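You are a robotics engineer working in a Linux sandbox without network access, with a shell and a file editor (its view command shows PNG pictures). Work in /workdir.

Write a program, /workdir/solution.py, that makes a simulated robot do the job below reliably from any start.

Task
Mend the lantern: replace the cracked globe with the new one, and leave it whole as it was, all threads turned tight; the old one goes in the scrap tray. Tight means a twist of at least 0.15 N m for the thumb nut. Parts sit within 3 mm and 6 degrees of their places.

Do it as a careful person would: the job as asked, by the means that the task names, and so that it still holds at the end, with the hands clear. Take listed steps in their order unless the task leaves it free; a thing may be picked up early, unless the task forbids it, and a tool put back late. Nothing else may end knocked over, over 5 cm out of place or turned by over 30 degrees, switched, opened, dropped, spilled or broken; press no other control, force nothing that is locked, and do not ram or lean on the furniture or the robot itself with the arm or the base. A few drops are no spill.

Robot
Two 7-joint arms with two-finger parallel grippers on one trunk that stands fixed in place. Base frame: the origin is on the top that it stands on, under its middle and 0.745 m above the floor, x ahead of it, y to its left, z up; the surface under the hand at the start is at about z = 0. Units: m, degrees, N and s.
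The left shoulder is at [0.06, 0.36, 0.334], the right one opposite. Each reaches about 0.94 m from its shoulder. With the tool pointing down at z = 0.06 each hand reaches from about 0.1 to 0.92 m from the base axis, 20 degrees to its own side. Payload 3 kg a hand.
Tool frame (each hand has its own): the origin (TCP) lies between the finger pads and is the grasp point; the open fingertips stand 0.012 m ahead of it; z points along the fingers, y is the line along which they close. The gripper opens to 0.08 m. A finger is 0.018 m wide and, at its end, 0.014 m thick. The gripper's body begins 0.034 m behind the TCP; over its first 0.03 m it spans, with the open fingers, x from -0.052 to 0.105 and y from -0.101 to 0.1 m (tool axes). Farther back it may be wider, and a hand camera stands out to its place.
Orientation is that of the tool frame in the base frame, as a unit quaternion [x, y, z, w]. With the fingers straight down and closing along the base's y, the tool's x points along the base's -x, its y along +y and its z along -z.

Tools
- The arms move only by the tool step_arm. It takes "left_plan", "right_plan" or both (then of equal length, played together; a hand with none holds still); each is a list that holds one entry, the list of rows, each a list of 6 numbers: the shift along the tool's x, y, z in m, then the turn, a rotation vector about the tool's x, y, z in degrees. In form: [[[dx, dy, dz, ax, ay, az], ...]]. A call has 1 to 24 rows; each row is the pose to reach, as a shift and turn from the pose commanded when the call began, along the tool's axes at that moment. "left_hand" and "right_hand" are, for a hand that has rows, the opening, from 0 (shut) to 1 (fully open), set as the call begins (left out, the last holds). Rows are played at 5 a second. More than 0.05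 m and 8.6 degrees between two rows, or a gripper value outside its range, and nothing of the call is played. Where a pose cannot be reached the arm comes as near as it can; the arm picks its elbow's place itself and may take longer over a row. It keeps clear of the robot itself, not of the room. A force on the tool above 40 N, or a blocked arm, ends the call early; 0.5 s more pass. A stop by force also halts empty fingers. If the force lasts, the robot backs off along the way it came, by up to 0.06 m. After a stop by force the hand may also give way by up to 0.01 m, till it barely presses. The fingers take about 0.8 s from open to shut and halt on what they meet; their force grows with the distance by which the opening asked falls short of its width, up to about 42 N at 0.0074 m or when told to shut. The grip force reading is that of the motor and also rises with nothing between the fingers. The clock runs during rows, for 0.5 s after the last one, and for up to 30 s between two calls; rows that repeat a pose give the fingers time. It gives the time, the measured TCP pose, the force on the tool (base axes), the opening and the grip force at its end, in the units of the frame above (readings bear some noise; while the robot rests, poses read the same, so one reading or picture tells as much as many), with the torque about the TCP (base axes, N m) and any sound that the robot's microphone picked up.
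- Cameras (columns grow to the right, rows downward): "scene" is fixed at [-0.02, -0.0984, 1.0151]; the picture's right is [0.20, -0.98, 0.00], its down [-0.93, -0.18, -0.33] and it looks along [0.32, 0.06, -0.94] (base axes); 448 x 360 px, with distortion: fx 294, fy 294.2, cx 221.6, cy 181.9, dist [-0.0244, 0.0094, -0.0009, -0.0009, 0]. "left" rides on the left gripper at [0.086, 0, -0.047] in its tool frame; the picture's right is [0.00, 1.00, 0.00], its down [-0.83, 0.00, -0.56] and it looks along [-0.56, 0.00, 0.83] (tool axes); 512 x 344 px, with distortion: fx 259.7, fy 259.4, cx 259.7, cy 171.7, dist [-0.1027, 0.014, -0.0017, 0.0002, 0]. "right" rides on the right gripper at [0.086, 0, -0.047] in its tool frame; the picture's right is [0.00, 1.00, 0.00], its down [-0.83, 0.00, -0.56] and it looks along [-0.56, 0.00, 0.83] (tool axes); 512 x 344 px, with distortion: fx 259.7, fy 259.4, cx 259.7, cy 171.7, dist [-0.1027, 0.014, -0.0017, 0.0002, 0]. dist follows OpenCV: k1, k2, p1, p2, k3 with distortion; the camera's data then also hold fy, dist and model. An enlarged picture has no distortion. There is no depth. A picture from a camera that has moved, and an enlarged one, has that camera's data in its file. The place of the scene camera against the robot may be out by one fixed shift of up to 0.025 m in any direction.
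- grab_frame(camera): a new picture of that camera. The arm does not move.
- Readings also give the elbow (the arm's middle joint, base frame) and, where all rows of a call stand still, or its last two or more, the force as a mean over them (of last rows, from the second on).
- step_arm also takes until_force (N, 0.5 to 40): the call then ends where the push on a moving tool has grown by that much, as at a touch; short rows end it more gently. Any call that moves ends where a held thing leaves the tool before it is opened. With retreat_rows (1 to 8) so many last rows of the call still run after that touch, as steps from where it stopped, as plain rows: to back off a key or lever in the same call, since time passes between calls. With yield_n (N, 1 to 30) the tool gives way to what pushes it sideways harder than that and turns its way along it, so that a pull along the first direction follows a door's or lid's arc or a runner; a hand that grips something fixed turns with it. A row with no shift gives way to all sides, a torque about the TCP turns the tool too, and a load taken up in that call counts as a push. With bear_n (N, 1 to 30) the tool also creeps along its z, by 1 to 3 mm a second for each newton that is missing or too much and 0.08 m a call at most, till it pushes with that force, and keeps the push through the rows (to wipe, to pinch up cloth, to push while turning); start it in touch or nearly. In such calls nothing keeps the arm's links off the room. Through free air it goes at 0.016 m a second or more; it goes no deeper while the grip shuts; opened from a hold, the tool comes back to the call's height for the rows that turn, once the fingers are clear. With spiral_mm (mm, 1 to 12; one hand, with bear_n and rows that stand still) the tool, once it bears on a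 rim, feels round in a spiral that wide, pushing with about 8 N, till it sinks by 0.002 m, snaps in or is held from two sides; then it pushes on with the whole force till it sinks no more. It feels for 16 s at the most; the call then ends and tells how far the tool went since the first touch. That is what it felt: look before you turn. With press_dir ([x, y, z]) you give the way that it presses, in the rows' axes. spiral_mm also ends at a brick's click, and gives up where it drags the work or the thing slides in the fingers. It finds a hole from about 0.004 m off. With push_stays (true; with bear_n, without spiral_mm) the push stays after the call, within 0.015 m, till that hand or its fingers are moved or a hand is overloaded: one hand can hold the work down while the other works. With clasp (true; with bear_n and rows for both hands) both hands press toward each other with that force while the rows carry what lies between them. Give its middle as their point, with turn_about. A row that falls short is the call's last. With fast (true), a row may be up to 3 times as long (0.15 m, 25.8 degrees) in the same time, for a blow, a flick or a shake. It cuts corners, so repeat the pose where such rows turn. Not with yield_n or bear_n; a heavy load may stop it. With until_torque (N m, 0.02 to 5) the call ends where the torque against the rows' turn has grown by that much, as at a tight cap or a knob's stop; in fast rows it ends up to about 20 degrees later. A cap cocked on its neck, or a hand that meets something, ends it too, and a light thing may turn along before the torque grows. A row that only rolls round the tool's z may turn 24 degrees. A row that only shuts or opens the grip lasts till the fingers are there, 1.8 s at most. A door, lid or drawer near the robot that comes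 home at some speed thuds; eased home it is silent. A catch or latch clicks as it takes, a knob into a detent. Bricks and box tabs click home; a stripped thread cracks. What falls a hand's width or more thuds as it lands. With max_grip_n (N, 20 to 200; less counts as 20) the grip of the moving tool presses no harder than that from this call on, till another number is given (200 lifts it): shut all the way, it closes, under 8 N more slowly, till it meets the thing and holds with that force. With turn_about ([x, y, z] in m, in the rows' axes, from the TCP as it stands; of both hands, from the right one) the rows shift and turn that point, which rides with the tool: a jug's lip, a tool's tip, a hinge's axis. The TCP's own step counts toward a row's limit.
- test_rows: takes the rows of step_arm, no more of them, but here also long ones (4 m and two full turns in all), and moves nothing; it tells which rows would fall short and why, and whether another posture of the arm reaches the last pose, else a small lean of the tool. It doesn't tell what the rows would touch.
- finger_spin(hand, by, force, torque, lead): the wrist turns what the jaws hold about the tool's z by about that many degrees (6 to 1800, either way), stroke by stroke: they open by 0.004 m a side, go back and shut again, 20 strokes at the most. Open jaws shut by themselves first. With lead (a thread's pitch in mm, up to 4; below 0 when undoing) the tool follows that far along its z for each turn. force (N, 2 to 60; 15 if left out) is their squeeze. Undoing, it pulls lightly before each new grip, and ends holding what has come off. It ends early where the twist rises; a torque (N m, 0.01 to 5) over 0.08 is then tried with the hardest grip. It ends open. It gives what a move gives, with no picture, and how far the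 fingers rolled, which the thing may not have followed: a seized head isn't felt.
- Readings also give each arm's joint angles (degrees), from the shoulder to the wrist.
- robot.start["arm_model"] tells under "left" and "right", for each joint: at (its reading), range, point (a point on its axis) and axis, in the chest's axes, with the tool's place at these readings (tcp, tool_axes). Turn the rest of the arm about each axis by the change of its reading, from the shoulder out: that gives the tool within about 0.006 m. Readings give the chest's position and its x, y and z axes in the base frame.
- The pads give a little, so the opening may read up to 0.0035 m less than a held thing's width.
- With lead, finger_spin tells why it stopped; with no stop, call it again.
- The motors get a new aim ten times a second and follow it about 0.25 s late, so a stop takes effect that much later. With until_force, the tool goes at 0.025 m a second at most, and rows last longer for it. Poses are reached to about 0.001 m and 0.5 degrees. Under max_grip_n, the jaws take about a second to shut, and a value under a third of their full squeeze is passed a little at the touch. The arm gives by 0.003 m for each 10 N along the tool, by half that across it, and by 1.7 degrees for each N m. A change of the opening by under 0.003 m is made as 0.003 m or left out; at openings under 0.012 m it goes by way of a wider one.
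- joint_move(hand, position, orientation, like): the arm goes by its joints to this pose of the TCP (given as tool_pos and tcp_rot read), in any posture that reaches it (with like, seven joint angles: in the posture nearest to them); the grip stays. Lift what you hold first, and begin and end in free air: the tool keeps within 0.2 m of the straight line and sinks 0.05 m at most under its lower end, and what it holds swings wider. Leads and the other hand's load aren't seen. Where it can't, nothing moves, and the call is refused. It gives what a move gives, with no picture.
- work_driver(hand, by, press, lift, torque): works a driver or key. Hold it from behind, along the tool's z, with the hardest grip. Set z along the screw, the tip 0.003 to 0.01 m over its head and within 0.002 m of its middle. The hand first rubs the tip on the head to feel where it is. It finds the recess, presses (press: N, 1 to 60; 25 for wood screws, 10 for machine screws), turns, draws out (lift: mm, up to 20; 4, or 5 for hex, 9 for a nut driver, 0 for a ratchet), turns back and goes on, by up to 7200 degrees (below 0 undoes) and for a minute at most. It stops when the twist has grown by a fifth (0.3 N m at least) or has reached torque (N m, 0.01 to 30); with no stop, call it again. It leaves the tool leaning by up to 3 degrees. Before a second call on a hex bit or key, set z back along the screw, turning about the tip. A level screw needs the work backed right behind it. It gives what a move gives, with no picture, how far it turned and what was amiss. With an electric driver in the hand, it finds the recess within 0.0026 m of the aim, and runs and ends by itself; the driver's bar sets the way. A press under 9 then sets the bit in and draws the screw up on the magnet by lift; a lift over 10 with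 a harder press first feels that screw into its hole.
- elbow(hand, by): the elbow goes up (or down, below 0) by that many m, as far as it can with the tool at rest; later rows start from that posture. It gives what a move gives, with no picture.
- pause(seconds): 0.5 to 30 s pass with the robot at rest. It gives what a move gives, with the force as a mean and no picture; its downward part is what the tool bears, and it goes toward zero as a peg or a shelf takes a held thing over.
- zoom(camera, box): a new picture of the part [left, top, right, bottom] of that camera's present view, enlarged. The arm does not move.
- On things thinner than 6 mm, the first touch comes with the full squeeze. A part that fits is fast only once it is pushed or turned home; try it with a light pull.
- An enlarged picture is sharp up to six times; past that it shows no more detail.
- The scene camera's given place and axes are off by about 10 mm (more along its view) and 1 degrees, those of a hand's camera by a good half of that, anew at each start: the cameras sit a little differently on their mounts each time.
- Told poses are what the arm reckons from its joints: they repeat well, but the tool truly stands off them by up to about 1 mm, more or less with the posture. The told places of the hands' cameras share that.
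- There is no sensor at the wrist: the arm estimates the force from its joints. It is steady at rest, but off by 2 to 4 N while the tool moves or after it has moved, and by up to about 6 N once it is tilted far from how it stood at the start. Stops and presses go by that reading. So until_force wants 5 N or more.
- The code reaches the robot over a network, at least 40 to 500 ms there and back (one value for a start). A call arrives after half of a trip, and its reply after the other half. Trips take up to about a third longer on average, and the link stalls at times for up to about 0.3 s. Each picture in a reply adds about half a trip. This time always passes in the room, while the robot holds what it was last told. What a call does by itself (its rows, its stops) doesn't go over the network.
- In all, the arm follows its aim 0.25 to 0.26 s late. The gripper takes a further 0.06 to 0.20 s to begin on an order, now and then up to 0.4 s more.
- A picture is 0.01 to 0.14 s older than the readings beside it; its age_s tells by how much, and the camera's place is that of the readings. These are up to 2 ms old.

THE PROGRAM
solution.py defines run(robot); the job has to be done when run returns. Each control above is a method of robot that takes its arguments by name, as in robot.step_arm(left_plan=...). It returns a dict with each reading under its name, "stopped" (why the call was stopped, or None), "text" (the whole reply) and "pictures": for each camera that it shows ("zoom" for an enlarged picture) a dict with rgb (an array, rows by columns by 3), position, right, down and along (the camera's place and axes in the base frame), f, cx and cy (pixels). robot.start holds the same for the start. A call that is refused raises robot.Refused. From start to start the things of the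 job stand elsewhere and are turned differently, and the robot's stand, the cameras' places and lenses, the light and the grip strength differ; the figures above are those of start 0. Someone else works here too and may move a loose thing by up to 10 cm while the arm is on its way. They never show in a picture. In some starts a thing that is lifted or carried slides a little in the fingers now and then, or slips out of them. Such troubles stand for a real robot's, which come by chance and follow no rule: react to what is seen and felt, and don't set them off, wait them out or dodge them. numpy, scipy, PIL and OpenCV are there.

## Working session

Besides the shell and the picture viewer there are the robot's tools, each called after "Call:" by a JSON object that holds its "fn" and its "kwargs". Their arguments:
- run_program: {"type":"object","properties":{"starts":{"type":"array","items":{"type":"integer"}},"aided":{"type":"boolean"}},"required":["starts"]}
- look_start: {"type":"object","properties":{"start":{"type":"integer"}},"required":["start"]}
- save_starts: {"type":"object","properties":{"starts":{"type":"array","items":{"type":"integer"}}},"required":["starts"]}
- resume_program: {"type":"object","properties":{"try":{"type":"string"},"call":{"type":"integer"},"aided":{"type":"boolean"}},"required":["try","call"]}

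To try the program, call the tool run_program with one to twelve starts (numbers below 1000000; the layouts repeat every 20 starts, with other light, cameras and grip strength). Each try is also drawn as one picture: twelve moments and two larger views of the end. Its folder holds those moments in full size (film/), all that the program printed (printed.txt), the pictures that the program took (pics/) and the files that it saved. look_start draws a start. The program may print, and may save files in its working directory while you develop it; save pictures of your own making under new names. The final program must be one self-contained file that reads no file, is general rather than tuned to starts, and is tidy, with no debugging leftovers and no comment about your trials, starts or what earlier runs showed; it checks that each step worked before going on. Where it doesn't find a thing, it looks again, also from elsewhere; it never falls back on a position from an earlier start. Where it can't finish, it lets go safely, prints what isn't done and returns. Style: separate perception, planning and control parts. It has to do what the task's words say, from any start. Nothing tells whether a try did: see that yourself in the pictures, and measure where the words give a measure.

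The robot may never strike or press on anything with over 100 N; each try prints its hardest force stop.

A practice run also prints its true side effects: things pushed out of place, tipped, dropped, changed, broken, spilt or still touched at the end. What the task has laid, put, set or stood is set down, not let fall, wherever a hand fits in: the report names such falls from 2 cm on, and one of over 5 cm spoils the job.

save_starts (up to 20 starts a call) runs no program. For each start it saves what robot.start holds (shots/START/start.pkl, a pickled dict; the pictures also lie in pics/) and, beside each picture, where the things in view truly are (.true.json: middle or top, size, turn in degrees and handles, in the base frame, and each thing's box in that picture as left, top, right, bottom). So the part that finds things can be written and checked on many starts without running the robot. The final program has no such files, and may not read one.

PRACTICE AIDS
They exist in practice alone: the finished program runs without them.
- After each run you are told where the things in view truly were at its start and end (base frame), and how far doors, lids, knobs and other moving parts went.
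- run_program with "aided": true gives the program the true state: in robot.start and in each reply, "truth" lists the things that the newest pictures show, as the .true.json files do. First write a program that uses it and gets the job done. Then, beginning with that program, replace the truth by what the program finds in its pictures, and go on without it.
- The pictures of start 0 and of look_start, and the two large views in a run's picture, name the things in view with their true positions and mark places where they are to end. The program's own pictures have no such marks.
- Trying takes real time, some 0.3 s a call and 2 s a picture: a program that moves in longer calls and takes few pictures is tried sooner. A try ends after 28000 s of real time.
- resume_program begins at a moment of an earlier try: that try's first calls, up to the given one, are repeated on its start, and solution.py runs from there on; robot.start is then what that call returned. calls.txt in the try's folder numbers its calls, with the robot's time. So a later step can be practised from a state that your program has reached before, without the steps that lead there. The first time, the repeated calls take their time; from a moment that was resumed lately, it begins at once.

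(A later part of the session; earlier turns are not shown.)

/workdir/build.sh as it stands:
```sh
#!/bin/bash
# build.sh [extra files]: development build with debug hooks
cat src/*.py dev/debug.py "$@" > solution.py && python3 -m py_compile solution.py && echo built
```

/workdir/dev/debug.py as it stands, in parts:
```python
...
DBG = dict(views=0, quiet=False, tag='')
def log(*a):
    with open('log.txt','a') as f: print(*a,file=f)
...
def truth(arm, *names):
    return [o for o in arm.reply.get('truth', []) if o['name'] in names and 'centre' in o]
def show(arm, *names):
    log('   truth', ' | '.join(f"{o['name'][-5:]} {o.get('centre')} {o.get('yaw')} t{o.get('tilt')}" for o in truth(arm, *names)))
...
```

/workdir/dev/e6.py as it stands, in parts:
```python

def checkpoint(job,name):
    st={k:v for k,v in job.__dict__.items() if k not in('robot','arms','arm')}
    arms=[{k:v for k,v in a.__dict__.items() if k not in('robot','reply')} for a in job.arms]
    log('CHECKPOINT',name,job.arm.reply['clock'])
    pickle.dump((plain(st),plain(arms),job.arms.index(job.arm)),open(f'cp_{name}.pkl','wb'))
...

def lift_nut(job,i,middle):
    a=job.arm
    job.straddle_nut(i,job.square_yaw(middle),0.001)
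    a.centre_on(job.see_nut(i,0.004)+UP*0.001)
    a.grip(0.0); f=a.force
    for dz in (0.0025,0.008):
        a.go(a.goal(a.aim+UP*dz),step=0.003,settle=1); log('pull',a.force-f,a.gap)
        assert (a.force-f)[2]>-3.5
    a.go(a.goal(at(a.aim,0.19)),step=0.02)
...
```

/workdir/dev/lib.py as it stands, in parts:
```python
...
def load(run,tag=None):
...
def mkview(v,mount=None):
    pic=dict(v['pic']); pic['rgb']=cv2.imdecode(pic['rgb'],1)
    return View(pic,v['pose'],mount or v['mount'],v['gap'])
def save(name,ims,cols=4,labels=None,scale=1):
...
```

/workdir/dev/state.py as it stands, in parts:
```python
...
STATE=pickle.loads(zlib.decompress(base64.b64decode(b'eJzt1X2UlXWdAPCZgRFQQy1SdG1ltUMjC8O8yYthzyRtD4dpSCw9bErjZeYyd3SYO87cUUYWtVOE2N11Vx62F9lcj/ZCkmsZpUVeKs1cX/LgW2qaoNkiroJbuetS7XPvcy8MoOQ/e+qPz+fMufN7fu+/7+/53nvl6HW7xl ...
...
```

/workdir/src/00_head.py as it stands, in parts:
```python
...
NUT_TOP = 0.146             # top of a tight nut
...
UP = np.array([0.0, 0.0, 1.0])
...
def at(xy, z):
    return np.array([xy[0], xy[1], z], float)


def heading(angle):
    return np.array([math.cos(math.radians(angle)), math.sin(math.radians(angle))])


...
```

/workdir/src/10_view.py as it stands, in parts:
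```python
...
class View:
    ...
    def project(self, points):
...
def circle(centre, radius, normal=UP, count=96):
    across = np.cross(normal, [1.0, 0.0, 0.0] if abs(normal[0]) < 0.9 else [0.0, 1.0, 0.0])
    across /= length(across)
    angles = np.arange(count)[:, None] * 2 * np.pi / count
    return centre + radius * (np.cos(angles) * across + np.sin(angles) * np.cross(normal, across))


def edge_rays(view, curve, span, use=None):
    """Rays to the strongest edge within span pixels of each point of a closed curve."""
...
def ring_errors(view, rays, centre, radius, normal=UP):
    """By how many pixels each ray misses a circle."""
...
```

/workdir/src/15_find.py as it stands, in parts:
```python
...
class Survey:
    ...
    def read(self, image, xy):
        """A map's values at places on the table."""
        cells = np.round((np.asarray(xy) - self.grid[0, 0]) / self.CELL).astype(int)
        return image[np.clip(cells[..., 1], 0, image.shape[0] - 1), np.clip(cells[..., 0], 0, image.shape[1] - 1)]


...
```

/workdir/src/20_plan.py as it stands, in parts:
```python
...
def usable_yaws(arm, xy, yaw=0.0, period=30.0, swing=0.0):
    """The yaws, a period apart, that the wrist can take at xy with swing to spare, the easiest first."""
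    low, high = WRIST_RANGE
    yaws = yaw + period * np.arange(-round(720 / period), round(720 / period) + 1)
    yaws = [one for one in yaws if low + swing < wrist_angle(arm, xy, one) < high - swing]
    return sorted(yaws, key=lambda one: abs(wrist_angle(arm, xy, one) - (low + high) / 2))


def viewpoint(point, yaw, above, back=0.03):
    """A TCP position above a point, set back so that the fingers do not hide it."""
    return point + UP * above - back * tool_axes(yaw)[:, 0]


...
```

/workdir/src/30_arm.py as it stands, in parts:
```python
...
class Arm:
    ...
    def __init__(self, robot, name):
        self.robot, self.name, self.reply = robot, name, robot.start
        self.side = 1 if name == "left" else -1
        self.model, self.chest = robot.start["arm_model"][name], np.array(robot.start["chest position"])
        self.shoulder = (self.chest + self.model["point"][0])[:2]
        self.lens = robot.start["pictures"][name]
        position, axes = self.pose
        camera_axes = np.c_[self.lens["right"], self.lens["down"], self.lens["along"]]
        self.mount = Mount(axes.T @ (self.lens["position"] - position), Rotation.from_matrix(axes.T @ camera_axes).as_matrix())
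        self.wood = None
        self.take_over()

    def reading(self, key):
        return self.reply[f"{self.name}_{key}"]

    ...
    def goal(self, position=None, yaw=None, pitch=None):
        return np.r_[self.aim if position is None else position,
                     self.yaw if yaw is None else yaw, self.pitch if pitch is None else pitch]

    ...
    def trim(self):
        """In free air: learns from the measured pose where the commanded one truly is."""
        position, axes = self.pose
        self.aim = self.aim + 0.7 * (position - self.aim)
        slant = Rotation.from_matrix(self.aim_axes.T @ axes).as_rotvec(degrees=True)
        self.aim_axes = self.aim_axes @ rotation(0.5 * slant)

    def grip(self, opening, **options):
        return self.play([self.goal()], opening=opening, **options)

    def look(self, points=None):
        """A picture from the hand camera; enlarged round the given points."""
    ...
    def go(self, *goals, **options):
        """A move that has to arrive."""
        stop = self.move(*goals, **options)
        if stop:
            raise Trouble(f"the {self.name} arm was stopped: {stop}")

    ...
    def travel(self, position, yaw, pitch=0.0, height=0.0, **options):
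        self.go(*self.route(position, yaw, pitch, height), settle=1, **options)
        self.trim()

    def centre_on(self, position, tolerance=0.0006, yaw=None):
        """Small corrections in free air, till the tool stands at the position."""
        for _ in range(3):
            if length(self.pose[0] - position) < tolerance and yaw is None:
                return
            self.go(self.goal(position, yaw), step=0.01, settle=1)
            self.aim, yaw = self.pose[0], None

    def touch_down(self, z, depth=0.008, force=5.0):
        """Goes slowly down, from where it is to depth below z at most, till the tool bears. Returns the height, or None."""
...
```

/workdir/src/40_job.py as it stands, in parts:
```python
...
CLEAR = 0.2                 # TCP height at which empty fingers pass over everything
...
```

```bash
cd /workdir; for s in 109 101 104; do echo == $s; grep -v "^nut \|scores" runs/014_start$s/log.txt | cut -c1-210; done; grep "^nut" runs/014_start101/log.txt | head -42 | cut -c1-110
```

```text
== 109
calibrated [ 0.0016 -0.0012  0.002   0.5354 -0.2271  0.4021] [[ 0.3698 -0.0493]
 [ 0.3749  0.0463]] 7.994606748190622e-05 0.095684870727663 [3, 3]
   truth  base [0.373, -0.001, 0.071] -92.0 t0 | b nut [0.375, 0.047, 0.139] -92.0 t0 | b nut [0.371, -0.049, 0.139] -92.0 t0
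spots [(array([0.222, 0.048]), np.float64(-30.0)), (array([0.35 , 0.128]), np.float64(-90.0)), (array([ 0.206, -0.048]), np.float64(-120.0))]
   test [  0.3698  -0.0493   0.146  -45.0733   0.    ] every row is in reach
overview [(0.93, array([ 0.3689, -0.0512,  0.1476])), (0.97, array([0.3736, 0.0445, 0.1457]))] 0.09587942901175979
overview [(0.95, array([ 0.3687, -0.0525,  0.1495])), (0.99, array([0.3731, 0.0434, 0.1457]))] 0.09606185003977791
overview [(0.94, array([ 0.3677, -0.054 ,  0.1515])), (0.98, array([0.3706, 0.0415, 0.1455]))] 0.09556052756606748
   test [  0.3706   0.0415   0.146  -43.7249   0.    ] every row is in reach
overview [(0.95, array([ 0.3689, -0.0517,  0.1511])), (0.99, array([0.3684, 0.0445, 0.1475]))] 0.09616068544914146
overview [(0.93, array([ 0.3698, -0.0501,  0.1508])), (0.97, array([0.3685, 0.046 , 0.1494]))] 0.09617420604784084
overview [(0.88, array([ 0.3713, -0.0491,  0.1508])), (0.98, array([0.3682, 0.047 , 0.1516]))] 0.09619887223131954
pull [0.4 0.2 0.9] 0.0237
pull [-0.1 -0.3 -1.2] 0.0237
  ~[326.5] l [0.3507 0.1282 0.0147] yaw -90 err [0.7 0.2 7.7] F [-1.4, -0.5, 0.8] Tz 0.14 gap 0.0237 gf 40.1 q7 -35.3 {'stopped': "stopped in row 15 (left hand): the force on the tool changed by as much as was 
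   touch -0.0002999999999999999 [-1.4 -0.5  0.8] stopped in row 15 (left hand): the force on the tool changed by as much as was asked; the commanded pose now lies on the row's line, as far along as the tool got
   truth  hood [0.37, -0.001, 0.143] -87.0 t0 | b nut [0.351, 0.128, 0.007] 79.0 t0 | b nut [0.372, -0.048, 0.145] 58.0 t0
pull [-0.4  0.1 -0.5] 0.0239
pull [ 0.3  1.3 -1.4] 0.0239
  ~[378.7] l [ 0.206  -0.0481  0.0143] yaw -120 err [-0.  -0.1  7.3] F [-0.7, 0.2, 0.1] Tz 0.17 gap 0.0239 gf 39.9 q7 -28.5 {'stopped': "stopped in row 16 (left hand): the force on the tool changed by as much a
   touch -0.0006999999999999992 [-0.7  0.2  0.1] stopped in row 16 (left hand): the force on the tool changed by as much as was asked; the commanded pose now lies on the row's line, as far along as the tool got
   truth  hood [0.37, -0.001, 0.143] -87.0 t0 | b nut [0.351, 0.128, 0.007] 79.0 t0 | b nut [0.207, -0.048, 0.007] 145.0 t0
   truth  base [0.37, -0.001, 0.071] -87.0 t0 | b nut [0.351, 0.128, 0.007] 79.0 t0 | b nut [0.207, -0.048, 0.007] 145.0 t0
CHECKPOINT nutsoff 384.2
== 101
calibrated [ 0.0005 -0.0047  0.0049  0.3736 -0.1107 -0.1017] [[ 0.127  -0.0043]
 [ 0.1619  0.0847]] 7.627553198166977e-05 0.09561625199870477 [3, 3]
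   truth  base [0.145, 0.04, 0.071] -111.0 t0 | b nut [0.162, 0.085, 0.139] -111.0 t0 | b nut [0.127, -0.005, 0.139] -111.0 t0
spots [(array([0.302, 0.048]), np.float64(-180.0)), (array([ 0.334, -0.048]), np.float64(-120.0)), (array([0.382, 0.   ]), np.float64(0.0))]
   test [  0.127   -0.0043   0.146  -63.3977   0.    ] every row is in reach
overview [(0.95, array([ 0.1266, -0.0063,  0.1478])), (0.97, array([0.1595, 0.0836, 0.1458]))] 0.09566475245600414
overview [(1.0, array([ 0.1268, -0.0087,  0.1498])), (0.98, array([0.1556, 0.0826, 0.1459]))] 0.0956950497247483
overview [(0.97, array([ 0.1264, -0.0103,  0.1508])), (0.99, array([0.1532, 0.082 , 0.1455]))] 0.0960506019724498
   test [  0.1532   0.082    0.146  -58.1997   0.    ] every row is in reach
overview [(0.99, array([ 0.1283, -0.0068,  0.1516])), (0.99, array([0.154 , 0.0854, 0.1477]))] 0.09566029169939169
overview [(0.97, array([ 0.1291, -0.0047,  0.1517])), (0.99, array([0.1527, 0.0878, 0.1494]))] 0.09553114747422517
overview [(0.97, array([ 0.1301, -0.0028,  0.1518])), (0.99, array([0.1516, 0.0899, 0.1519]))] 0.09516099299009718
overview [(0.98, array([ 0.1306, -0.0018,  0.1519])), (0.98, array([0.1496, 0.0916, 0.1517]))] 0.09530164152898687
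pull [-0.1 -0.6 -2.1] 0.0241
pull [ 0.2 -0.3 -3.1] 0.0241
  ~[379.8] l [ 0.3338 -0.0482  0.0145] yaw -120 err [-0.2 -0.2  7.5] F [-0.6, 0.6, 1.5] Tz -0.03 gap 0.0241 gf 36.9 q7 -27.3 {'stopped': "stopped in row 15 (left hand): the force on the tool changed by as much 
   touch -0.0004999999999999987 [-0.6  0.6  1.5] stopped in row 15 (left hand): the force on the tool changed by as much as was asked; the commanded pose now lies on the row's line, as far along as the tool got
   truth  hood [0.141, 0.044, 0.143] -102.0 t0 | b nut [0.334, -0.048, 0.007] 148.0 t0 | b nut [0.131, -0.002, 0.145] 109.0 t0
pull [-0.3  0.5 -2.3] 0.0241
pull [-0.7  1.5 -2.3] 0.0241
  ~[462.5] l [ 0.3825 -0.0003  0.0142] yaw 0 err [ 0.5 -0.3  7.2] F [-1.0, 0.0, 3.3] Tz -0.1 gap 0.0241 gf 36.9 q7 82.5 {'stopped': "stopped in row 15 (left hand): the force on the tool changed by as much as wa
   touch -0.0007999999999999986 [-1.   0.   3.3] stopped in row 15 (left hand): the force on the tool changed by as much as was asked; the commanded pose now lies on the row's line, as far along as the tool got
   truth  hood [0.141, 0.044, 0.143] -101.0 t0 | b nut [0.334, -0.048, 0.007] 148.0 t0 | b nut [0.382, 0.0, 0.007] 89.0 t0
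   truth  base [0.14, 0.044, 0.071] -101.0 t0 | b nut [0.334, -0.048, 0.007] 148.0 t0 | b nut [0.382, 0.0, 0.007] 89.0 t0
CHECKPOINT nutsoff 470.2
== 104
calibrated [-0.0008  0.0006  0.0022 -0.233  -0.0052 -0.1807] [[ 0.1787 -0.1606]
 [ 0.2337 -0.2391]] 6.33353886699073e-05 0.09589875631180553 [3, 3]
   truth  base [0.206, -0.2, 0.071] -55.0 t0 | b nut [0.179, -0.161, 0.139] -55.0 t0 | b nut [0.233, -0.24, 0.139] -55.0 t0
spots [(array([ 0.286, -0.096]), np.float64(-120.0)), (array([ 0.174, -0.064]), np.float64(-90.0)), (array([0.43, 0.08]), np.float64(-90.0))]
   test [ 0.1787 -0.1606  0.146  -7.032   0.    ] every row is in reach
overview [(0.99, array([ 0.1797, -0.1591,  0.1477])), (0.93, array([ 0.2335, -0.2385,  0.1461]))] 0.09597814250843863
overview [(0.98, array([ 0.1806, -0.1571,  0.1495])), (0.93, array([ 0.2331, -0.2376,  0.1459]))] 0.09607068606777532
overview [(0.91, array([ 0.1804, -0.1564,  0.1514])), (0.98, array([ 0.2325, -0.2371,  0.1458]))] 0.09604547191348622
   test [ 0.2325 -0.2371  0.146  -9.1569  0.    ] every row is in reach
overview [(1.0, array([ 0.1801, -0.1598,  0.151 ])), (0.92, array([ 0.2346, -0.2388,  0.1479]))] 0.09597921500389398
overview [(0.99, array([ 0.1791, -0.1634,  0.1509])), (0.93, array([ 0.2367, -0.2403,  0.1498]))] 0.09606708296124788
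overview [(0.96, array([ 0.1779, -0.1665,  0.1511])), (0.89, array([ 0.2382, -0.2417,  0.1521]))] 0.09632962972134239
pull [-0.4 -0.3 -1.5] 0.0239
pull [ 0.  -1.4 -2.6] 0.0239
  ~[309.5] l [ 0.174  -0.0633  0.0152] yaw -90 err [-0.   0.7  8.2] F [0.6, 2.0, 2.9] Tz 0.13 gap 0.0239 gf 33.1 q7 4.5 {'stopped': "stopped in row 13 (left hand): the force on the tool changed by as much as wa
   touch 0.00020000000000000052 [0.6 2.  2.9] stopped in row 13 (left hand): the force on the tool changed by as much as was asked; the commanded pose now lies on the row's line, as far along as the tool got
   truth  hood [0.209, -0.204, 0.143] -51.0 t0 | b nut [0.178, -0.167, 0.144] 14.0 t0 | b nut [0.174, -0.063, 0.007] 96.0 t0
pull [-0.5  1.7 -0.4] 0.0239
pull [-1.  -0.7 -1.6] 0.0239
  ~[367.1] l [0.4303 0.0804 0.0148] yaw -90 err [0.3 0.4 7.8] F [0.2, 0.4, 2.0] Tz -0.01 gap 0.0239 gf 33.5 q7 -48.7 {'stopped': "stopped in row 16 (left hand): the force on the tool changed by as much as was a
   touch -0.0001999999999999988 [0.2 0.4 2. ] stopped in row 16 (left hand): the force on the tool changed by as much as was asked; the commanded pose now lies on the row's line, as far along as the tool got
   truth  hood [0.208, -0.203, 0.143] -52.0 t0 | b nut [0.43, 0.08, 0.007] 95.0 t0 | b nut [0.174, -0.063, 0.007] 96.0 t0
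   truth  base [0.207, -0.203, 0.071] -52.0 t0 | b nut [0.43, 0.08, 0.007] 95.0 t0 | b nut [0.174, -0.063, 0.007] 96.0 t0
CHECKPOINT nutsoff 373.8
nut 0 0.97 [ 0.1273 -0.0048  0.1457] tool [-0.2  0.3 30. ] yaw -144 [-0.4 -0.4  1.1] 29.0
nut 0 0.99 [ 0.1271 -0.0048  0.1456] tool [-0.1  0.3  5.4] yaw -144 [ 0.  -0.7  2.4] 30.8
nut 0 0.96 [ 0.1269 -0.0047  0.1459] tool [-0.2  0.1  6.2] yaw -144 [-0.9 -0.3  0.8] 34.8
nut 0 0.97 [ 0.1269 -0.005   0.146 ] tool [-0.1 -0.1  5.3] yaw -145 [-0.5  0.2 -0.5] 38.8
nut 0 0.95 [ 0.127  -0.0053  0.1462] tool [-0.1  0.5  4.8] yaw -145 [-0.6 -0.2  0.3] 42.9
nut 0 0.98 [ 0.1273 -0.0058  0.1462] tool [-0.7  0.1  5.4] yaw -146 [-0.7 -1.   0.7] 48.1
nut 0 0.95 [ 0.1274 -0.0058  0.1465] tool [-0.  -0.3  5.3] yaw -146 [-0.8  0.2  0.3] 52.2
nut 0 0.99 [ 0.127  -0.0063  0.1467] tool [-0.4  0.4  4.8] yaw -147 [-2.   0.9  0.9] 56.4
nut 0 0.96 [ 0.1264 -0.0068  0.1471] tool [-0.3  0.2  5.1] yaw -147 [-0.9 -0.5  0.2] 63.1
nut 0 0.98 [ 0.1262 -0.0067  0.1472] tool [ 0.2 -0.1  5.8] yaw -149 [ 0.2  0.  -0.1] 67.8
nut 0 0.99 [ 0.1264 -0.0067  0.1474] tool [-0.9  0.3 30. ] yaw -148 [1.1 0.  2.3] 76.3
nut 0 0.98 [ 0.1264 -0.007   0.1473] tool [ 0.6 -0.   5.9] yaw -148 [-0.4 -0.3  2.6] 78.0
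nut 0 0.98 [ 0.1264 -0.0071  0.1475] tool [-0.3 -0.1  5.1] yaw -148 [-1.5 -0.3  1.2] 82.5
nut 0 0.97 [ 0.1265 -0.0074  0.1477] tool [-0.3 -0.   5.1] yaw -149 [-0.5 -0.6  0.2] 87.0
nut 0 0.99 [ 0.1268 -0.0076  0.1481] tool [0.7 0.3 5.4] yaw -150 [-1.5 -0.5  0.8] 91.5
nut 0 0.98 [ 0.1267 -0.0082  0.1484] tool [-0.1  0.6  5.2] yaw -151 [-0.5 -0.4  0.7] 99.4
nut 0 0.99 [ 0.1265 -0.0082  0.1486] tool [-0.1 -0.2  5.2] yaw -152 [ 0.2 -0.1 -0.3] 104.0
nut 0 0.99 [ 0.1266 -0.0086  0.1488] tool [-0.3  0.7  5.1] yaw -153 [-0.5  0.5  0.2] 108.6
nut 0 0.98 [ 0.1265 -0.0085  0.1491] tool [-0.  -0.7  5.5] yaw -154 [-1.1  1.1 -0.2] 114.2
nut 0 0.98 [ 0.1267 -0.0095  0.1493] tool [0.7 1.  5.4] yaw -155 [0.4 0.  0.7] 118.6
nut 0 1.0 [ 0.1267 -0.0092  0.1495] tool [-0.9  0.5 30. ] yaw -153 [-0.3 -0.2  1.4] 128.4
nut 0 0.98 [ 0.1265 -0.0094  0.1494] tool [ 0.  -0.1  5.8] yaw -153 [-0.3 -0.3  2. ] 130.2
nut 0 0.99 [ 0.1266 -0.0095  0.1497] tool [0.  0.3 5.8] yaw -153 [ 0.8 -0.5  0.7] 134.6
nut 0 0.98 [ 0.1265 -0.0095  0.1499] tool [-0.  -0.2  5.7] yaw -154 [ 0.  -0.5  0.4] 139.4
nut 0 0.99 [ 0.1264 -0.0095  0.1503] tool [-0.3  0.4  5.6] yaw -155 [ 0.6 -1.   1.5] 144.2
nut 0 0.98 [ 0.1265 -0.0098  0.1506] tool [-0.2 -0.1  5.5] yaw -155 [-0.6  0.8  1.3] 149.0
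nut 0 0.99 [ 0.1266 -0.0101  0.1508] tool [0.1 0.2 5.5] yaw -155 [-0.2  0.3  0.7] 154.0
nut 0 0.99 [ 0.1264 -0.0103  0.1509] tool [-0.1 -0.   5.5] yaw -155 [ 0.2 -0.4  0.6] 158.8
nut 0 0.99 [ 0.1265 -0.0104  0.1511] tool [0.4 0.2 5.3] yaw -155 [ 0.  -0.2  1. ] 163.6
nut 1 1.0 [0.1531 0.082  0.1458] tool [ 0.1  0.  29.8] yaw -139 [-0.2  0.   1.6] 167.3
nut 1 0.98 [0.1533 0.0818 0.1455] tool [-0.7  0.3  6. ] yaw -139 [-0.3 -0.4  2.5] 168.9
nut 1 0.99 [0.1532 0.0823 0.146 ] tool [ 0.7 -0.5  5. ] yaw -139 [-0.8  0.   1.1] 174.8
nut 1 0.98 [0.1535 0.0823 0.1459] tool [0.2 0.1 5.4] yaw -140 [0.2 0.8 0.5] 180.1
nut 1 0.99 [0.153  0.0828 0.1462] tool [ 0.4 -0.6  6.1] yaw -140 [-0.6 -0.3  0. ] 184.1
nut 1 0.99 [0.1536 0.0829 0.1464] tool [0.8 0.3 5.7] yaw -141 [ 0.2 -0.3  0.5] 189.6
nut 1 0.98 [0.1537 0.083  0.1467] tool [-0.  -0.2  5.3] yaw -141 [0.  0.2 0.2] 196.4
nut 1 0.99 [0.1537 0.0832 0.147 ] tool [ 0.3 -0.4  5.3] yaw -142 [-0.9  0.4  0.4] 201.0
nut 1 0.99 [0.1537 0.0839 0.1471] tool [ 0.3 -0.6  5.4] yaw -143 [-0.2  0.4  0.7] 205.4
nut 1 0.99 [0.154  0.0846 0.1473] tool [ 0.2 -0.2  5.6] yaw -144 [-0.2  0.4  0.1] 209.8
nut 1 0.99 [0.1538 0.085  0.1474] tool [-0.3 -0.4 29.7] yaw -144 [-0.1 -1.8  1.7] 218.2
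nut 1 0.99 [0.1536 0.0849 0.1473] tool [-0.2  0.2  6.1] yaw -144 [-1.2 -0.3  1.7] 219.8
nut 1 0.99 [0.1538 0.0851 0.1479] tool [0.1 0.1 5.2] yaw -144 [-1.8 -0.2  1.1] 224.3
```

```bash
cd /workdir
python3 - <<'E'
s=open('dev/e6.py').read()
cp=s[s.index("def checkpoint"):s.index("def lift_nut")]
cp=cp.replace("if k not in('robot','arms','arm')}","if k not in('robot','arms','arm','survey')}")
open('dev/debug.py','a').write(cp)
open('dev/e6.py','w').write(s[s.index("def lift_nut"):])
E
cat > dev/embed.py <<'E'
# embed.py RUN CHECKPOINT -> dev/state.py ; prints the call to resume from
import sys,pickle,base64,zlib,numpy as np,re
run,name=sys.argv[1:3]
st,arms,k=pickle.load(open(f'runs/{run}/cp_{name}.pkl','rb'))
st['survey']=None
for a in arms:
    a['lens']=dict(a['lens'],rgb=np.zeros_like(a['lens']['rgb'])); a['mount']['records']=[]
clock=float([l for l in open(f'runs/{run}/log.txt') if l.startswith(f'CHECKPOINT {name} ')][-1].split()[2])
calls=[l.split() for l in open(f'runs/{run}/calls.txt') if l[0].isdigit()]
print('resume',run,[c[0] for c in calls if c[3] in('step_arm','joint_move') and float(c[1])<=clock+0.051][-1])
open('dev/state.py','w').write(f"\nimport base64,zlib\nSTATE=pickle.loads(zlib.decompress(base64.b64decode({base64.b64encode(zlib.compress(pickle.dumps((st,arms,k))))!r})))\n"+'''
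def unplain(x):
    if isinstance(x,dict):
        d={k:unplain(v) for k,v in x.items() if k!='__class'}
        if '__class' not in x: return d
        o=object.__new__(globals()[x['__class']]); o.__dict__.update(d); return o
    if isinstance(x,(list,tuple)): return type(x)(unplain(v) for v in x)
    return x
def resumed(robot):
    st,arms,k=STATE
    job=unplain(dict(st,__class='Job')); job.robot=robot
    job.arms=[unplain(dict(a,__class='Arm')) for a in arms]
    for a in job.arms: a.robot,a.reply=robot,robot.start
    job.arm=job.arms[k]
    return job
''')
E
python3 dev/embed.py 014_start109 nutsoff
cat > dev/e7.py <<'E'

def shot(a,tag,pts=None):
    DBG['tag']=tag; return a.look(pts)
def run(robot):
    DBG['quiet']=True
    job=resumed(robot); a=job.arm; ALL=('lantern base','lantern hood','cracked globe','new globe')
    c=job.lantern.centre; show(a,*ALL); log('centre',c,job.lantern.line)
    y=usable_yaws(a,c,job.lantern.line+90,180,swing=10)[0]
    a.travel(viewpoint(at(c,NUT_TOP),y,0.06),y,opening=0.045); shot(a,'hood_on'); shot(a,'hood_on_z',circle(at(c,0.14),0.07))
    a.travel(at(c,0.185),y); shot(a,'hood_near')
    a.go(a.goal(at(c,0.16)),step=0.012,settle=1); a.trim(); a.centre_on(at(c,0.16)); shot(a,'hood_straddle')
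    a.grip(0.0); f=a.force; log('knob gap',a.gap)
    for dz in (0.003,0.005,0.01,0.012):
        a.go(a.goal(a.aim+UP*dz),step=0.003,settle=1); log('lift',a.force-f); show(a,*ALL)
    shot(a,'hood_held_over'); a.go(a.goal(a.aim+UP*0.02),step=0.01); shot(a,'hood_held_high')
    xy,yaw=job.spots[0]
    a.travel(at(xy,0.08),yaw,height=0.21,step=0.03); shot(a,'hood_held_table')
    a.go(a.goal(at(xy,0.046)),step=0.02,settle=1); log('touch',a.touch_down(0.038)); a.grip(0.045); show(a,*ALL)
    a.travel(viewpoint(at(xy,0.02),yaw,0.07),yaw); shot(a,'hood_parked')
    a.travel(viewpoint(at(c,NUT_TOP),y,0.06),y,height=CLEAR,opening=0.075); shot(a,'globe_on')
    y=usable_yaws(a,c,job.lantern.line,180,swing=10)[0]
    a.travel(at(c,0.17),y); shot(a,'globe_near')
    a.go(a.goal(at(c,0.117)),step=0.015,settle=1); a.trim(); a.centre_on(at(c,0.117)); shot(a,'globe_straddle')
    a.grip(0.0,max_grip_n=20); f=a.force; log('globe gap',a.gap,a.reading('grasp_force'))
    for dz in (0.003,0.005,0.01,0.02):
        a.go(a.goal(a.aim+UP*dz),step=0.004,settle=1); log('lift',a.force-f,a.gap); show(a,*ALL)
    shot(a,'globe_held_low')
    a.go(a.goal(at(c,0.225)),step=0.02); shot(a,'globe_held_high')
    t=np.array(truth(a,'scrap tray')[0]['centre'][:2]); yaw=usable_yaws(a,t)[0]
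    a.travel(at(t,0.11),yaw,height=0.225,step=0.03); shot(a,'globe_held_tray')
    a.go(a.goal(at(t,0.077)),step=0.02,settle=1); log('touch',a.touch_down(0.069)); a.grip(0.075); show(a,*ALL)
    a.travel(viewpoint(at(t,0.079),yaw,0.07),yaw,height=0.12); shot(a,'globe_in_tray')
    for dy in (90,45,0):
        y=usable_yaws(a,c,job.lantern.line+dy,180,swing=10)[0]
        a.travel(viewpoint(at(c,0.141),y,0.04),y,height=0.18); shot(a,f'bare{dy}')
    shot(a,'bare_z',circle(at(c,0.055),0.045))
    a.travel(viewpoint(at(c,0.141),y,0.06,0.06),y); show(a,*ALL)
    checkpoint(job,'bare'); shot(a,'bare_top')
E
./build.sh dev/state.py dev/e7.py
```

```text
resume 014_start109 280
built
```

Call:
{"fn": "resume_program", "kwargs": {"try": "014_start109", "call": 280, "aided": true}}

```text
start 109: the program ran to its end; ended at 454 s after 56 calls; force stops 0; side effects: none; picture: runs/015_start109/film.png
truly, at the start (base frame, m): lantern base middle [0.373, -0.001, 0.071], turned -92.0 degrees; new globe middle [0.255, 0.252, 0.042], turned -175.0 degrees; lantern hood middle [0.373, -0.001, 0.143], turned -92.0 degrees; thumb nut middle [0.375, 0.047, 0.139], turned -92.0 degrees; thumb nut middle [0.371, -0.049, 0.139], turned -92.0 degrees; cracked globe middle [0.373, -0.001, 0.09], turned -92.0 degrees; scrap tray top [0.301, -0.254, 0.004], turned -95.0 degrees; leaflet middle [0.575, 0.03, 0.133], turned -90.0 degrees; parts tray middle [0.296, 0.298, 0.008], turned -83.0 degrees
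truly, at the end (base frame, m): lantern base middle [0.37, -0.001, 0.071], turned -87.0 degrees; new globe middle [0.255, 0.252, 0.042], turned -175.0 degrees; lantern hood middle [0.223, 0.048, 0.021], turned 60.0 degrees; thumb nut middle [0.351, 0.128, 0.007], turned 79.0 degrees; thumb nut middle [0.207, -0.048, 0.007], turned 145.0 degrees; cracked globe middle [0.302, -0.255, 0.042], turned -119.0 degrees; scrap tray top [0.301, -0.254, 0.004], turned -95.0 degrees; leaflet middle [0.575, 0.03, 0.133], turned -90.0 degrees; scrap tray middle [0.301, -0.254, 0.015], turned -95.0 degrees; parts tray middle [0.296, 0.298, 0.008], turned -83.0 degrees
```

```bash
cd /workdir; cut -c1-200 runs/015_start109/log.txt | grep -v "^  ~"; python3 - <<'E'
from dev.lib import *
vs=load('015_start109')
save('my/a.png',[mkview(v).rgb for v in vs[:9]],3,[v['tag'] for v in vs[:9]])
save('my/b.png',[mkview(v).rgb for v in vs[9:]],3,[v['tag'] for v in vs[9:]])
E
```

```text
   truth  base [0.37, -0.001, 0.071] -87.0 t0 | globe [0.255, 0.252, 0.042] -175.0 t0 |  hood [0.37, -0.001, 0.143] -87.0 t0 | globe [0.37, -0.001, 0.09] -87.0 t0
centre [ 0.3695 -0.0005] -87.6771524263816
knob gap 0.0211
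lift [ 0.8  0.3 -2.4]
   truth  base [0.37, -0.001, 0.071] -87.0 t0 | globe [0.255, 0.252, 0.042] -175.0 t0 |  hood [0.37, 0.0, 0.146] -87.0 t0 | globe [0.37, -0.001, 0.09] -87.0 t0
lift [ 0.5 -0.2 -2.5]
   truth  base [0.37, -0.001, 0.071] -87.0 t0 | globe [0.255, 0.252, 0.042] -175.0 t0 |  hood [0.37, 0.0, 0.151] -87.0 t0 | globe [0.37, -0.001, 0.09] -87.0 t0
lift [-0.1 -0.5 -2.2]
   truth  base [0.37, -0.001, 0.071] -87.0 t0 | globe [0.255, 0.252, 0.042] -175.0 t0 |  hood [0.37, 0.0, 0.161] -87.0 t0 | globe [0.37, -0.001, 0.09] -87.0 t0
lift [ 0.6 -0.8 -2.2]
   truth  base [0.37, -0.001, 0.071] -87.0 t0 | globe [0.255, 0.252, 0.042] -175.0 t0 |  hood [0.37, 0.0, 0.174] -87.0 t0 | globe [0.37, -0.001, 0.09] -87.0 t0
   touch -0.0005999999999999964 [-0.9 -0.2  0.9] stopped in row 13 (left hand): the force on the tool changed by as much as was asked; the commanded pose now lies on the row's line, as far along as th
touch 0.0374
   truth  base [0.37, -0.001, 0.071] -87.0 t0 | globe [0.255, 0.252, 0.042] -175.0 t0 |  hood [0.223, 0.048, 0.021] 60.0 t0 | globe [0.37, -0.001, 0.09] -87.0 t0
globe gap 0.056 20.5
lift [-0.4 -0.7 -1. ] 0.056
   truth  base [0.37, -0.001, 0.071] -87.0 t0 | globe [0.255, 0.252, 0.042] -175.0 t0 |  hood [0.223, 0.048, 0.021] 60.0 t0 | globe [0.37, -0.001, 0.092] -87.0 t0
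lift [-0.4  1.   0.4] 0.056
   truth  base [0.37, -0.001, 0.071] -87.0 t0 | globe [0.255, 0.252, 0.042] -175.0 t0 |  hood [0.223, 0.048, 0.021] 60.0 t0 | globe [0.37, -0.001, 0.097] -87.0 t0
lift [ 0.3 -0.3 -0.6] 0.056
   truth  base [0.37, -0.001, 0.071] -87.0 t0 | globe [0.255, 0.252, 0.042] -175.0 t0 |  hood [0.223, 0.048, 0.021] 60.0 t0 | globe [0.37, -0.001, 0.107] -87.0 t0
lift [-0.3 -0.9 -0.4] 0.056
   truth  base [0.37, -0.001, 0.071] -87.0 t0 | globe [0.255, 0.252, 0.042] -175.0 t0 |  hood [0.223, 0.048, 0.021] 60.0 t0 | globe [0.371, -0.001, 0.128] -87.0 t0
   touch -0.00040000000000001146 [-0.4 -0.4  1.4] stopped in row 16 (left hand): the force on the tool changed by as much as was asked; the commanded pose now lies on the row's line, as far along as t
touch 0.0686
   truth  base [0.37, -0.001, 0.071] -87.0 t0 | globe [0.255, 0.252, 0.042] -175.0 t0 |  hood [0.223, 0.048, 0.021] 60.0 t0 | globe [0.302, -0.255, 0.042] -119.0 t0
   truth  base [0.37, -0.001, 0.071] -87.0 t0 | globe [0.255, 0.252, 0.042] -175.0 t0 |  hood [0.223, 0.048, 0.021] 60.0 t0 | globe [0.302, -0.255, 0.042] -119.0 t0
CHECKPOINT bare 454.2
```

View /workdir/my/a.png

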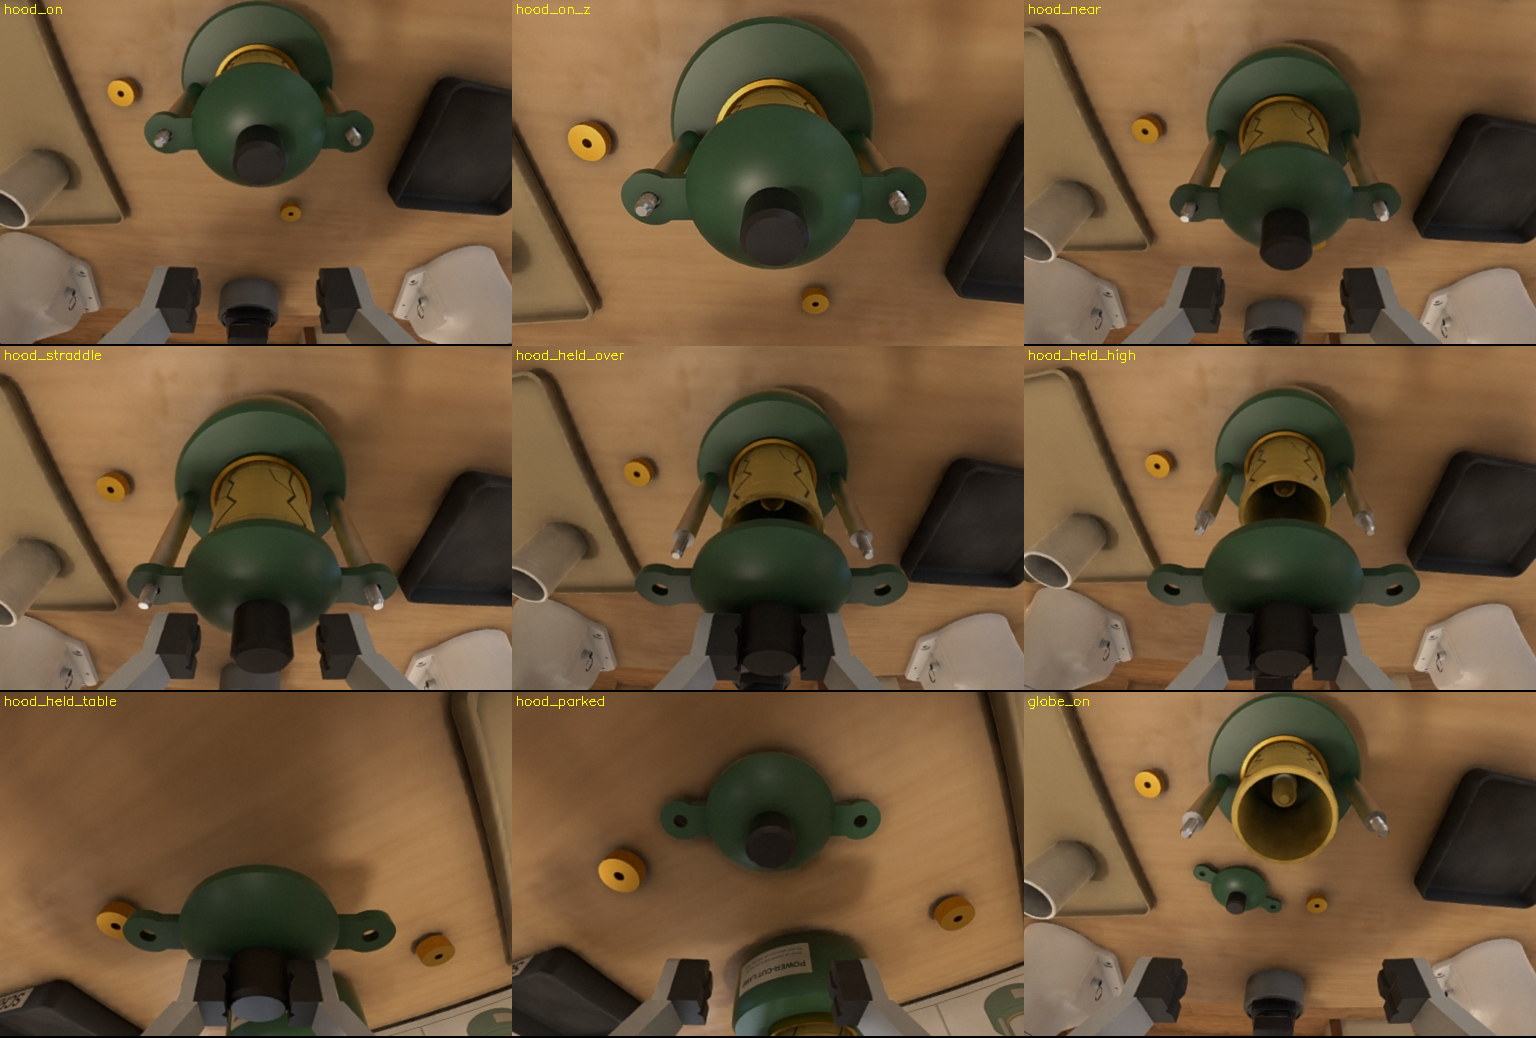

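View /workdir/my/b.png

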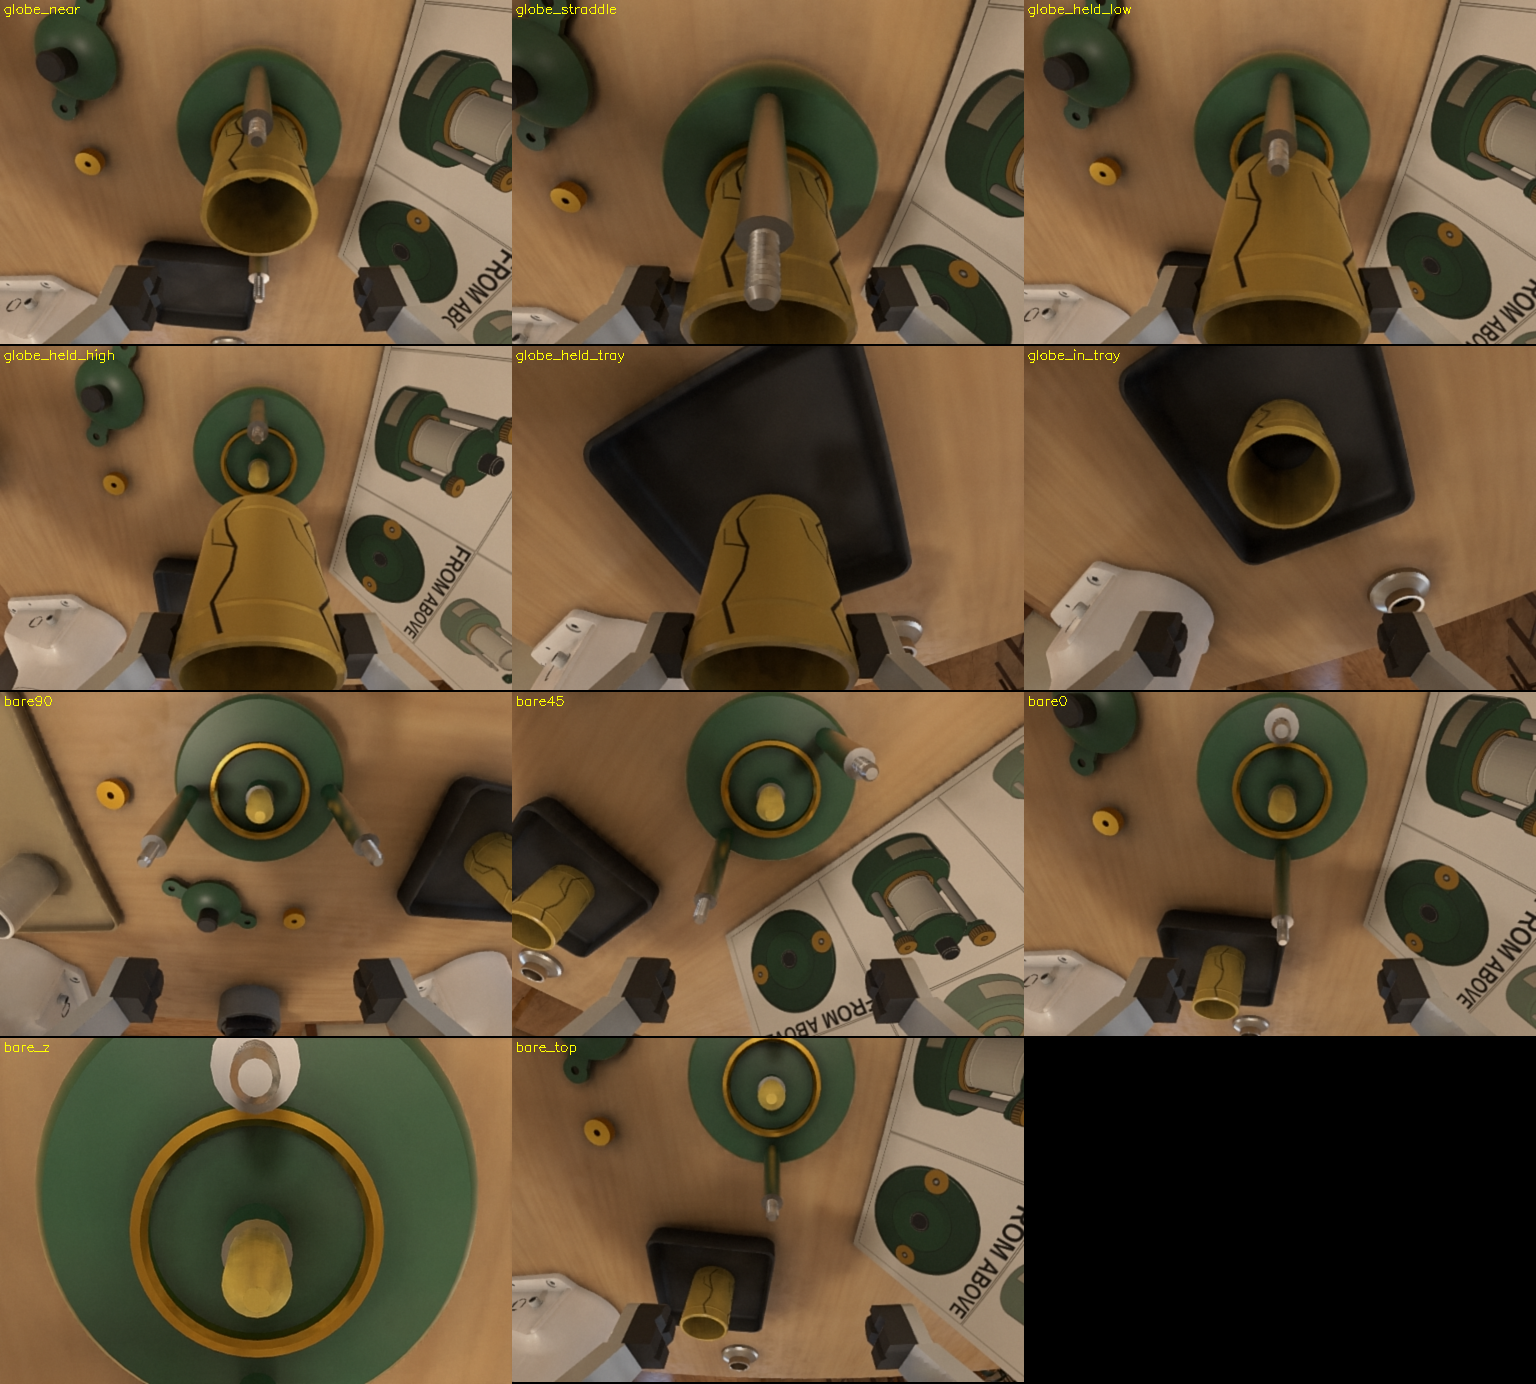

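```bash
cd /workdir
cat > dev/t4.py <<'E'
from dev.lib import *
V={v['tag']:mkview(v) for v in load('015_start109')}
c=np.array([0.3695,-0.0005]); u=heading(-87.3)
def fit(name,tags,p,r,span=2.0,use=None,fixz=False):
    x=np.r_[p,r]
    for sp in (span,span*0.7,1.0):
        R=[edge_rays(V[t],circle(x[:3],x[3],count=160),sp) for t in tags]
        f=least_squares(lambda q:np.r_[np.concatenate([ring_errors(V[t],ry,q[:3],q[3]) for t,ry in zip(tags,R)]),(q[2]-p[2])*(1e6 if fixz else 10)],x,loss='cauchy',f_scale=0.3,x_scale=1e-3); x=f.x
    print(name,np.round(x*1000,2),'inl',np.round(np.mean(np.abs(f.fun)<0.5),2),len(f.fun)); return x
B=['bare90','bare45','bare0','bare_top','bare_z']
for r in (0.0325,0.033,0.029,0.030): fit('collar',B,at(c,0.058),r)
fit('tank',B,at(c,0.05),0.06,3); fit('tank',B,at(c,0.05),0.057,2)
for sg in (1,-1):
    fit('shoulder',['bare90','bare45','bare0','globe_on','globe_near'],at(c+sg*0.048*u,0.127),0.006)
    fit('tip',['bare90','bare45','bare0','globe_on','globe_near','globe_straddle'],at(c+sg*0.048*u,0.141),0.002,1.5)
H=['hood_on','hood_on_z','hood_near','hood_straddle']
fit('knobtop',H,at(c,0.163),0.009); fit('knob',H,at(c,0.161),0.011); fit('dome',H,at(c,0.125),0.034)
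for sg in (1,-1): fit('ear',H,at(c+sg*0.048*u,0.132),0.011)
h=np.array([0.2225,0.048])
for sg in (1,-1): fit('ear',['hood_parked'],at(h+sg*0.048*heading(60),0.010),0.011,4,fixz=True); fit('hole',['hood_parked'],at(h+sg*0.048*heading(60),0.010),0.0038,4,fixz=True)
fit('rim',['globe_on','globe_near'],at(c,0.127),0.028); fit('rim',['globe_on','globe_near'],at(c,0.127),0.025)
def crop(t,p,n=40,k=5):
    w=V[t]; q=w.project(p); return cv2.resize(cv2.getRectSubPix(w.rgb,(2*n,2*n),tuple(map(float,q))),None,fx=k,fy=k,interpolation=cv2.INTER_CUBIC)
save('my/a.png',[crop('hood_on_z',at(c+0.048*u,0.135)),crop('hood_on_z',at(c,0.16),50,4),crop('bare90',at(c+0.048*u,0.135)),crop('globe_straddle',at(c-0.048*u,0.133),66,3),crop('hood_held_over',at(c+0.048*u,0.15),50,4),crop('hood_parked',at(h+0.048*heading(60),0.01)),crop('bare_z',at(c+[0.028,0],0.058),50,4),crop('globe_on',at(c+[0.02,0],0.127),50,4)],4)
E
python3 -m dev.t4
```

```text
collar [369.08  -0.8   59.05  32.97] inl 0.94 657
collar [369.09  -0.8   59.06  32.98] inl 0.94 659
collar [369.25  -0.22  55.56  29.45] inl 0.81 494
collar [369.12  -0.8   58.92  30.22] inl 0.91 531
tank [368.99  -0.5   47.55  59.4 ] inl 0.87 536
tank [369.13  -0.57  52.37  56.67] inl 0.84 415
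shoulder [370.89 -48.73 126.8    5.91] inl 0.86 661
tip [370.89 -48.84 140.75   1.94] inl 0.93 767
shoulder [367.17  47.05 126.71   5.94] inl 0.91 568
tip [367.17  46.96 140.84   1.94] inl 0.86 796
knobtop [368.92  -1.57 162.47   9.02] inl 0.81 484
knob [369.34  -1.39 160.66  10.88] inl 0.8 353
dome [370.28  -0.94 127.46  33.6 ] inl 0.76 178
ear [370.75 -49.78 131.33  11.05] inl 0.83 463
ear [367.18  46.32 131.41  11.  ] inl 0.87 408
ear [245.98  89.28  10.    10.94] inl 0.95 133
hole [245.98  89.32  10.     3.53] inl 1.0 161
ear [197.98   6.7   10.    11.05] inl 0.96 131
hole [197.87   6.64  10.     3.59] inl 1.0 161
rim [369.26  -1.2  125.4   28.04] inl 0.87 277
rim [369.26  -1.23 126.28  24.66] inl 1.0 321
```

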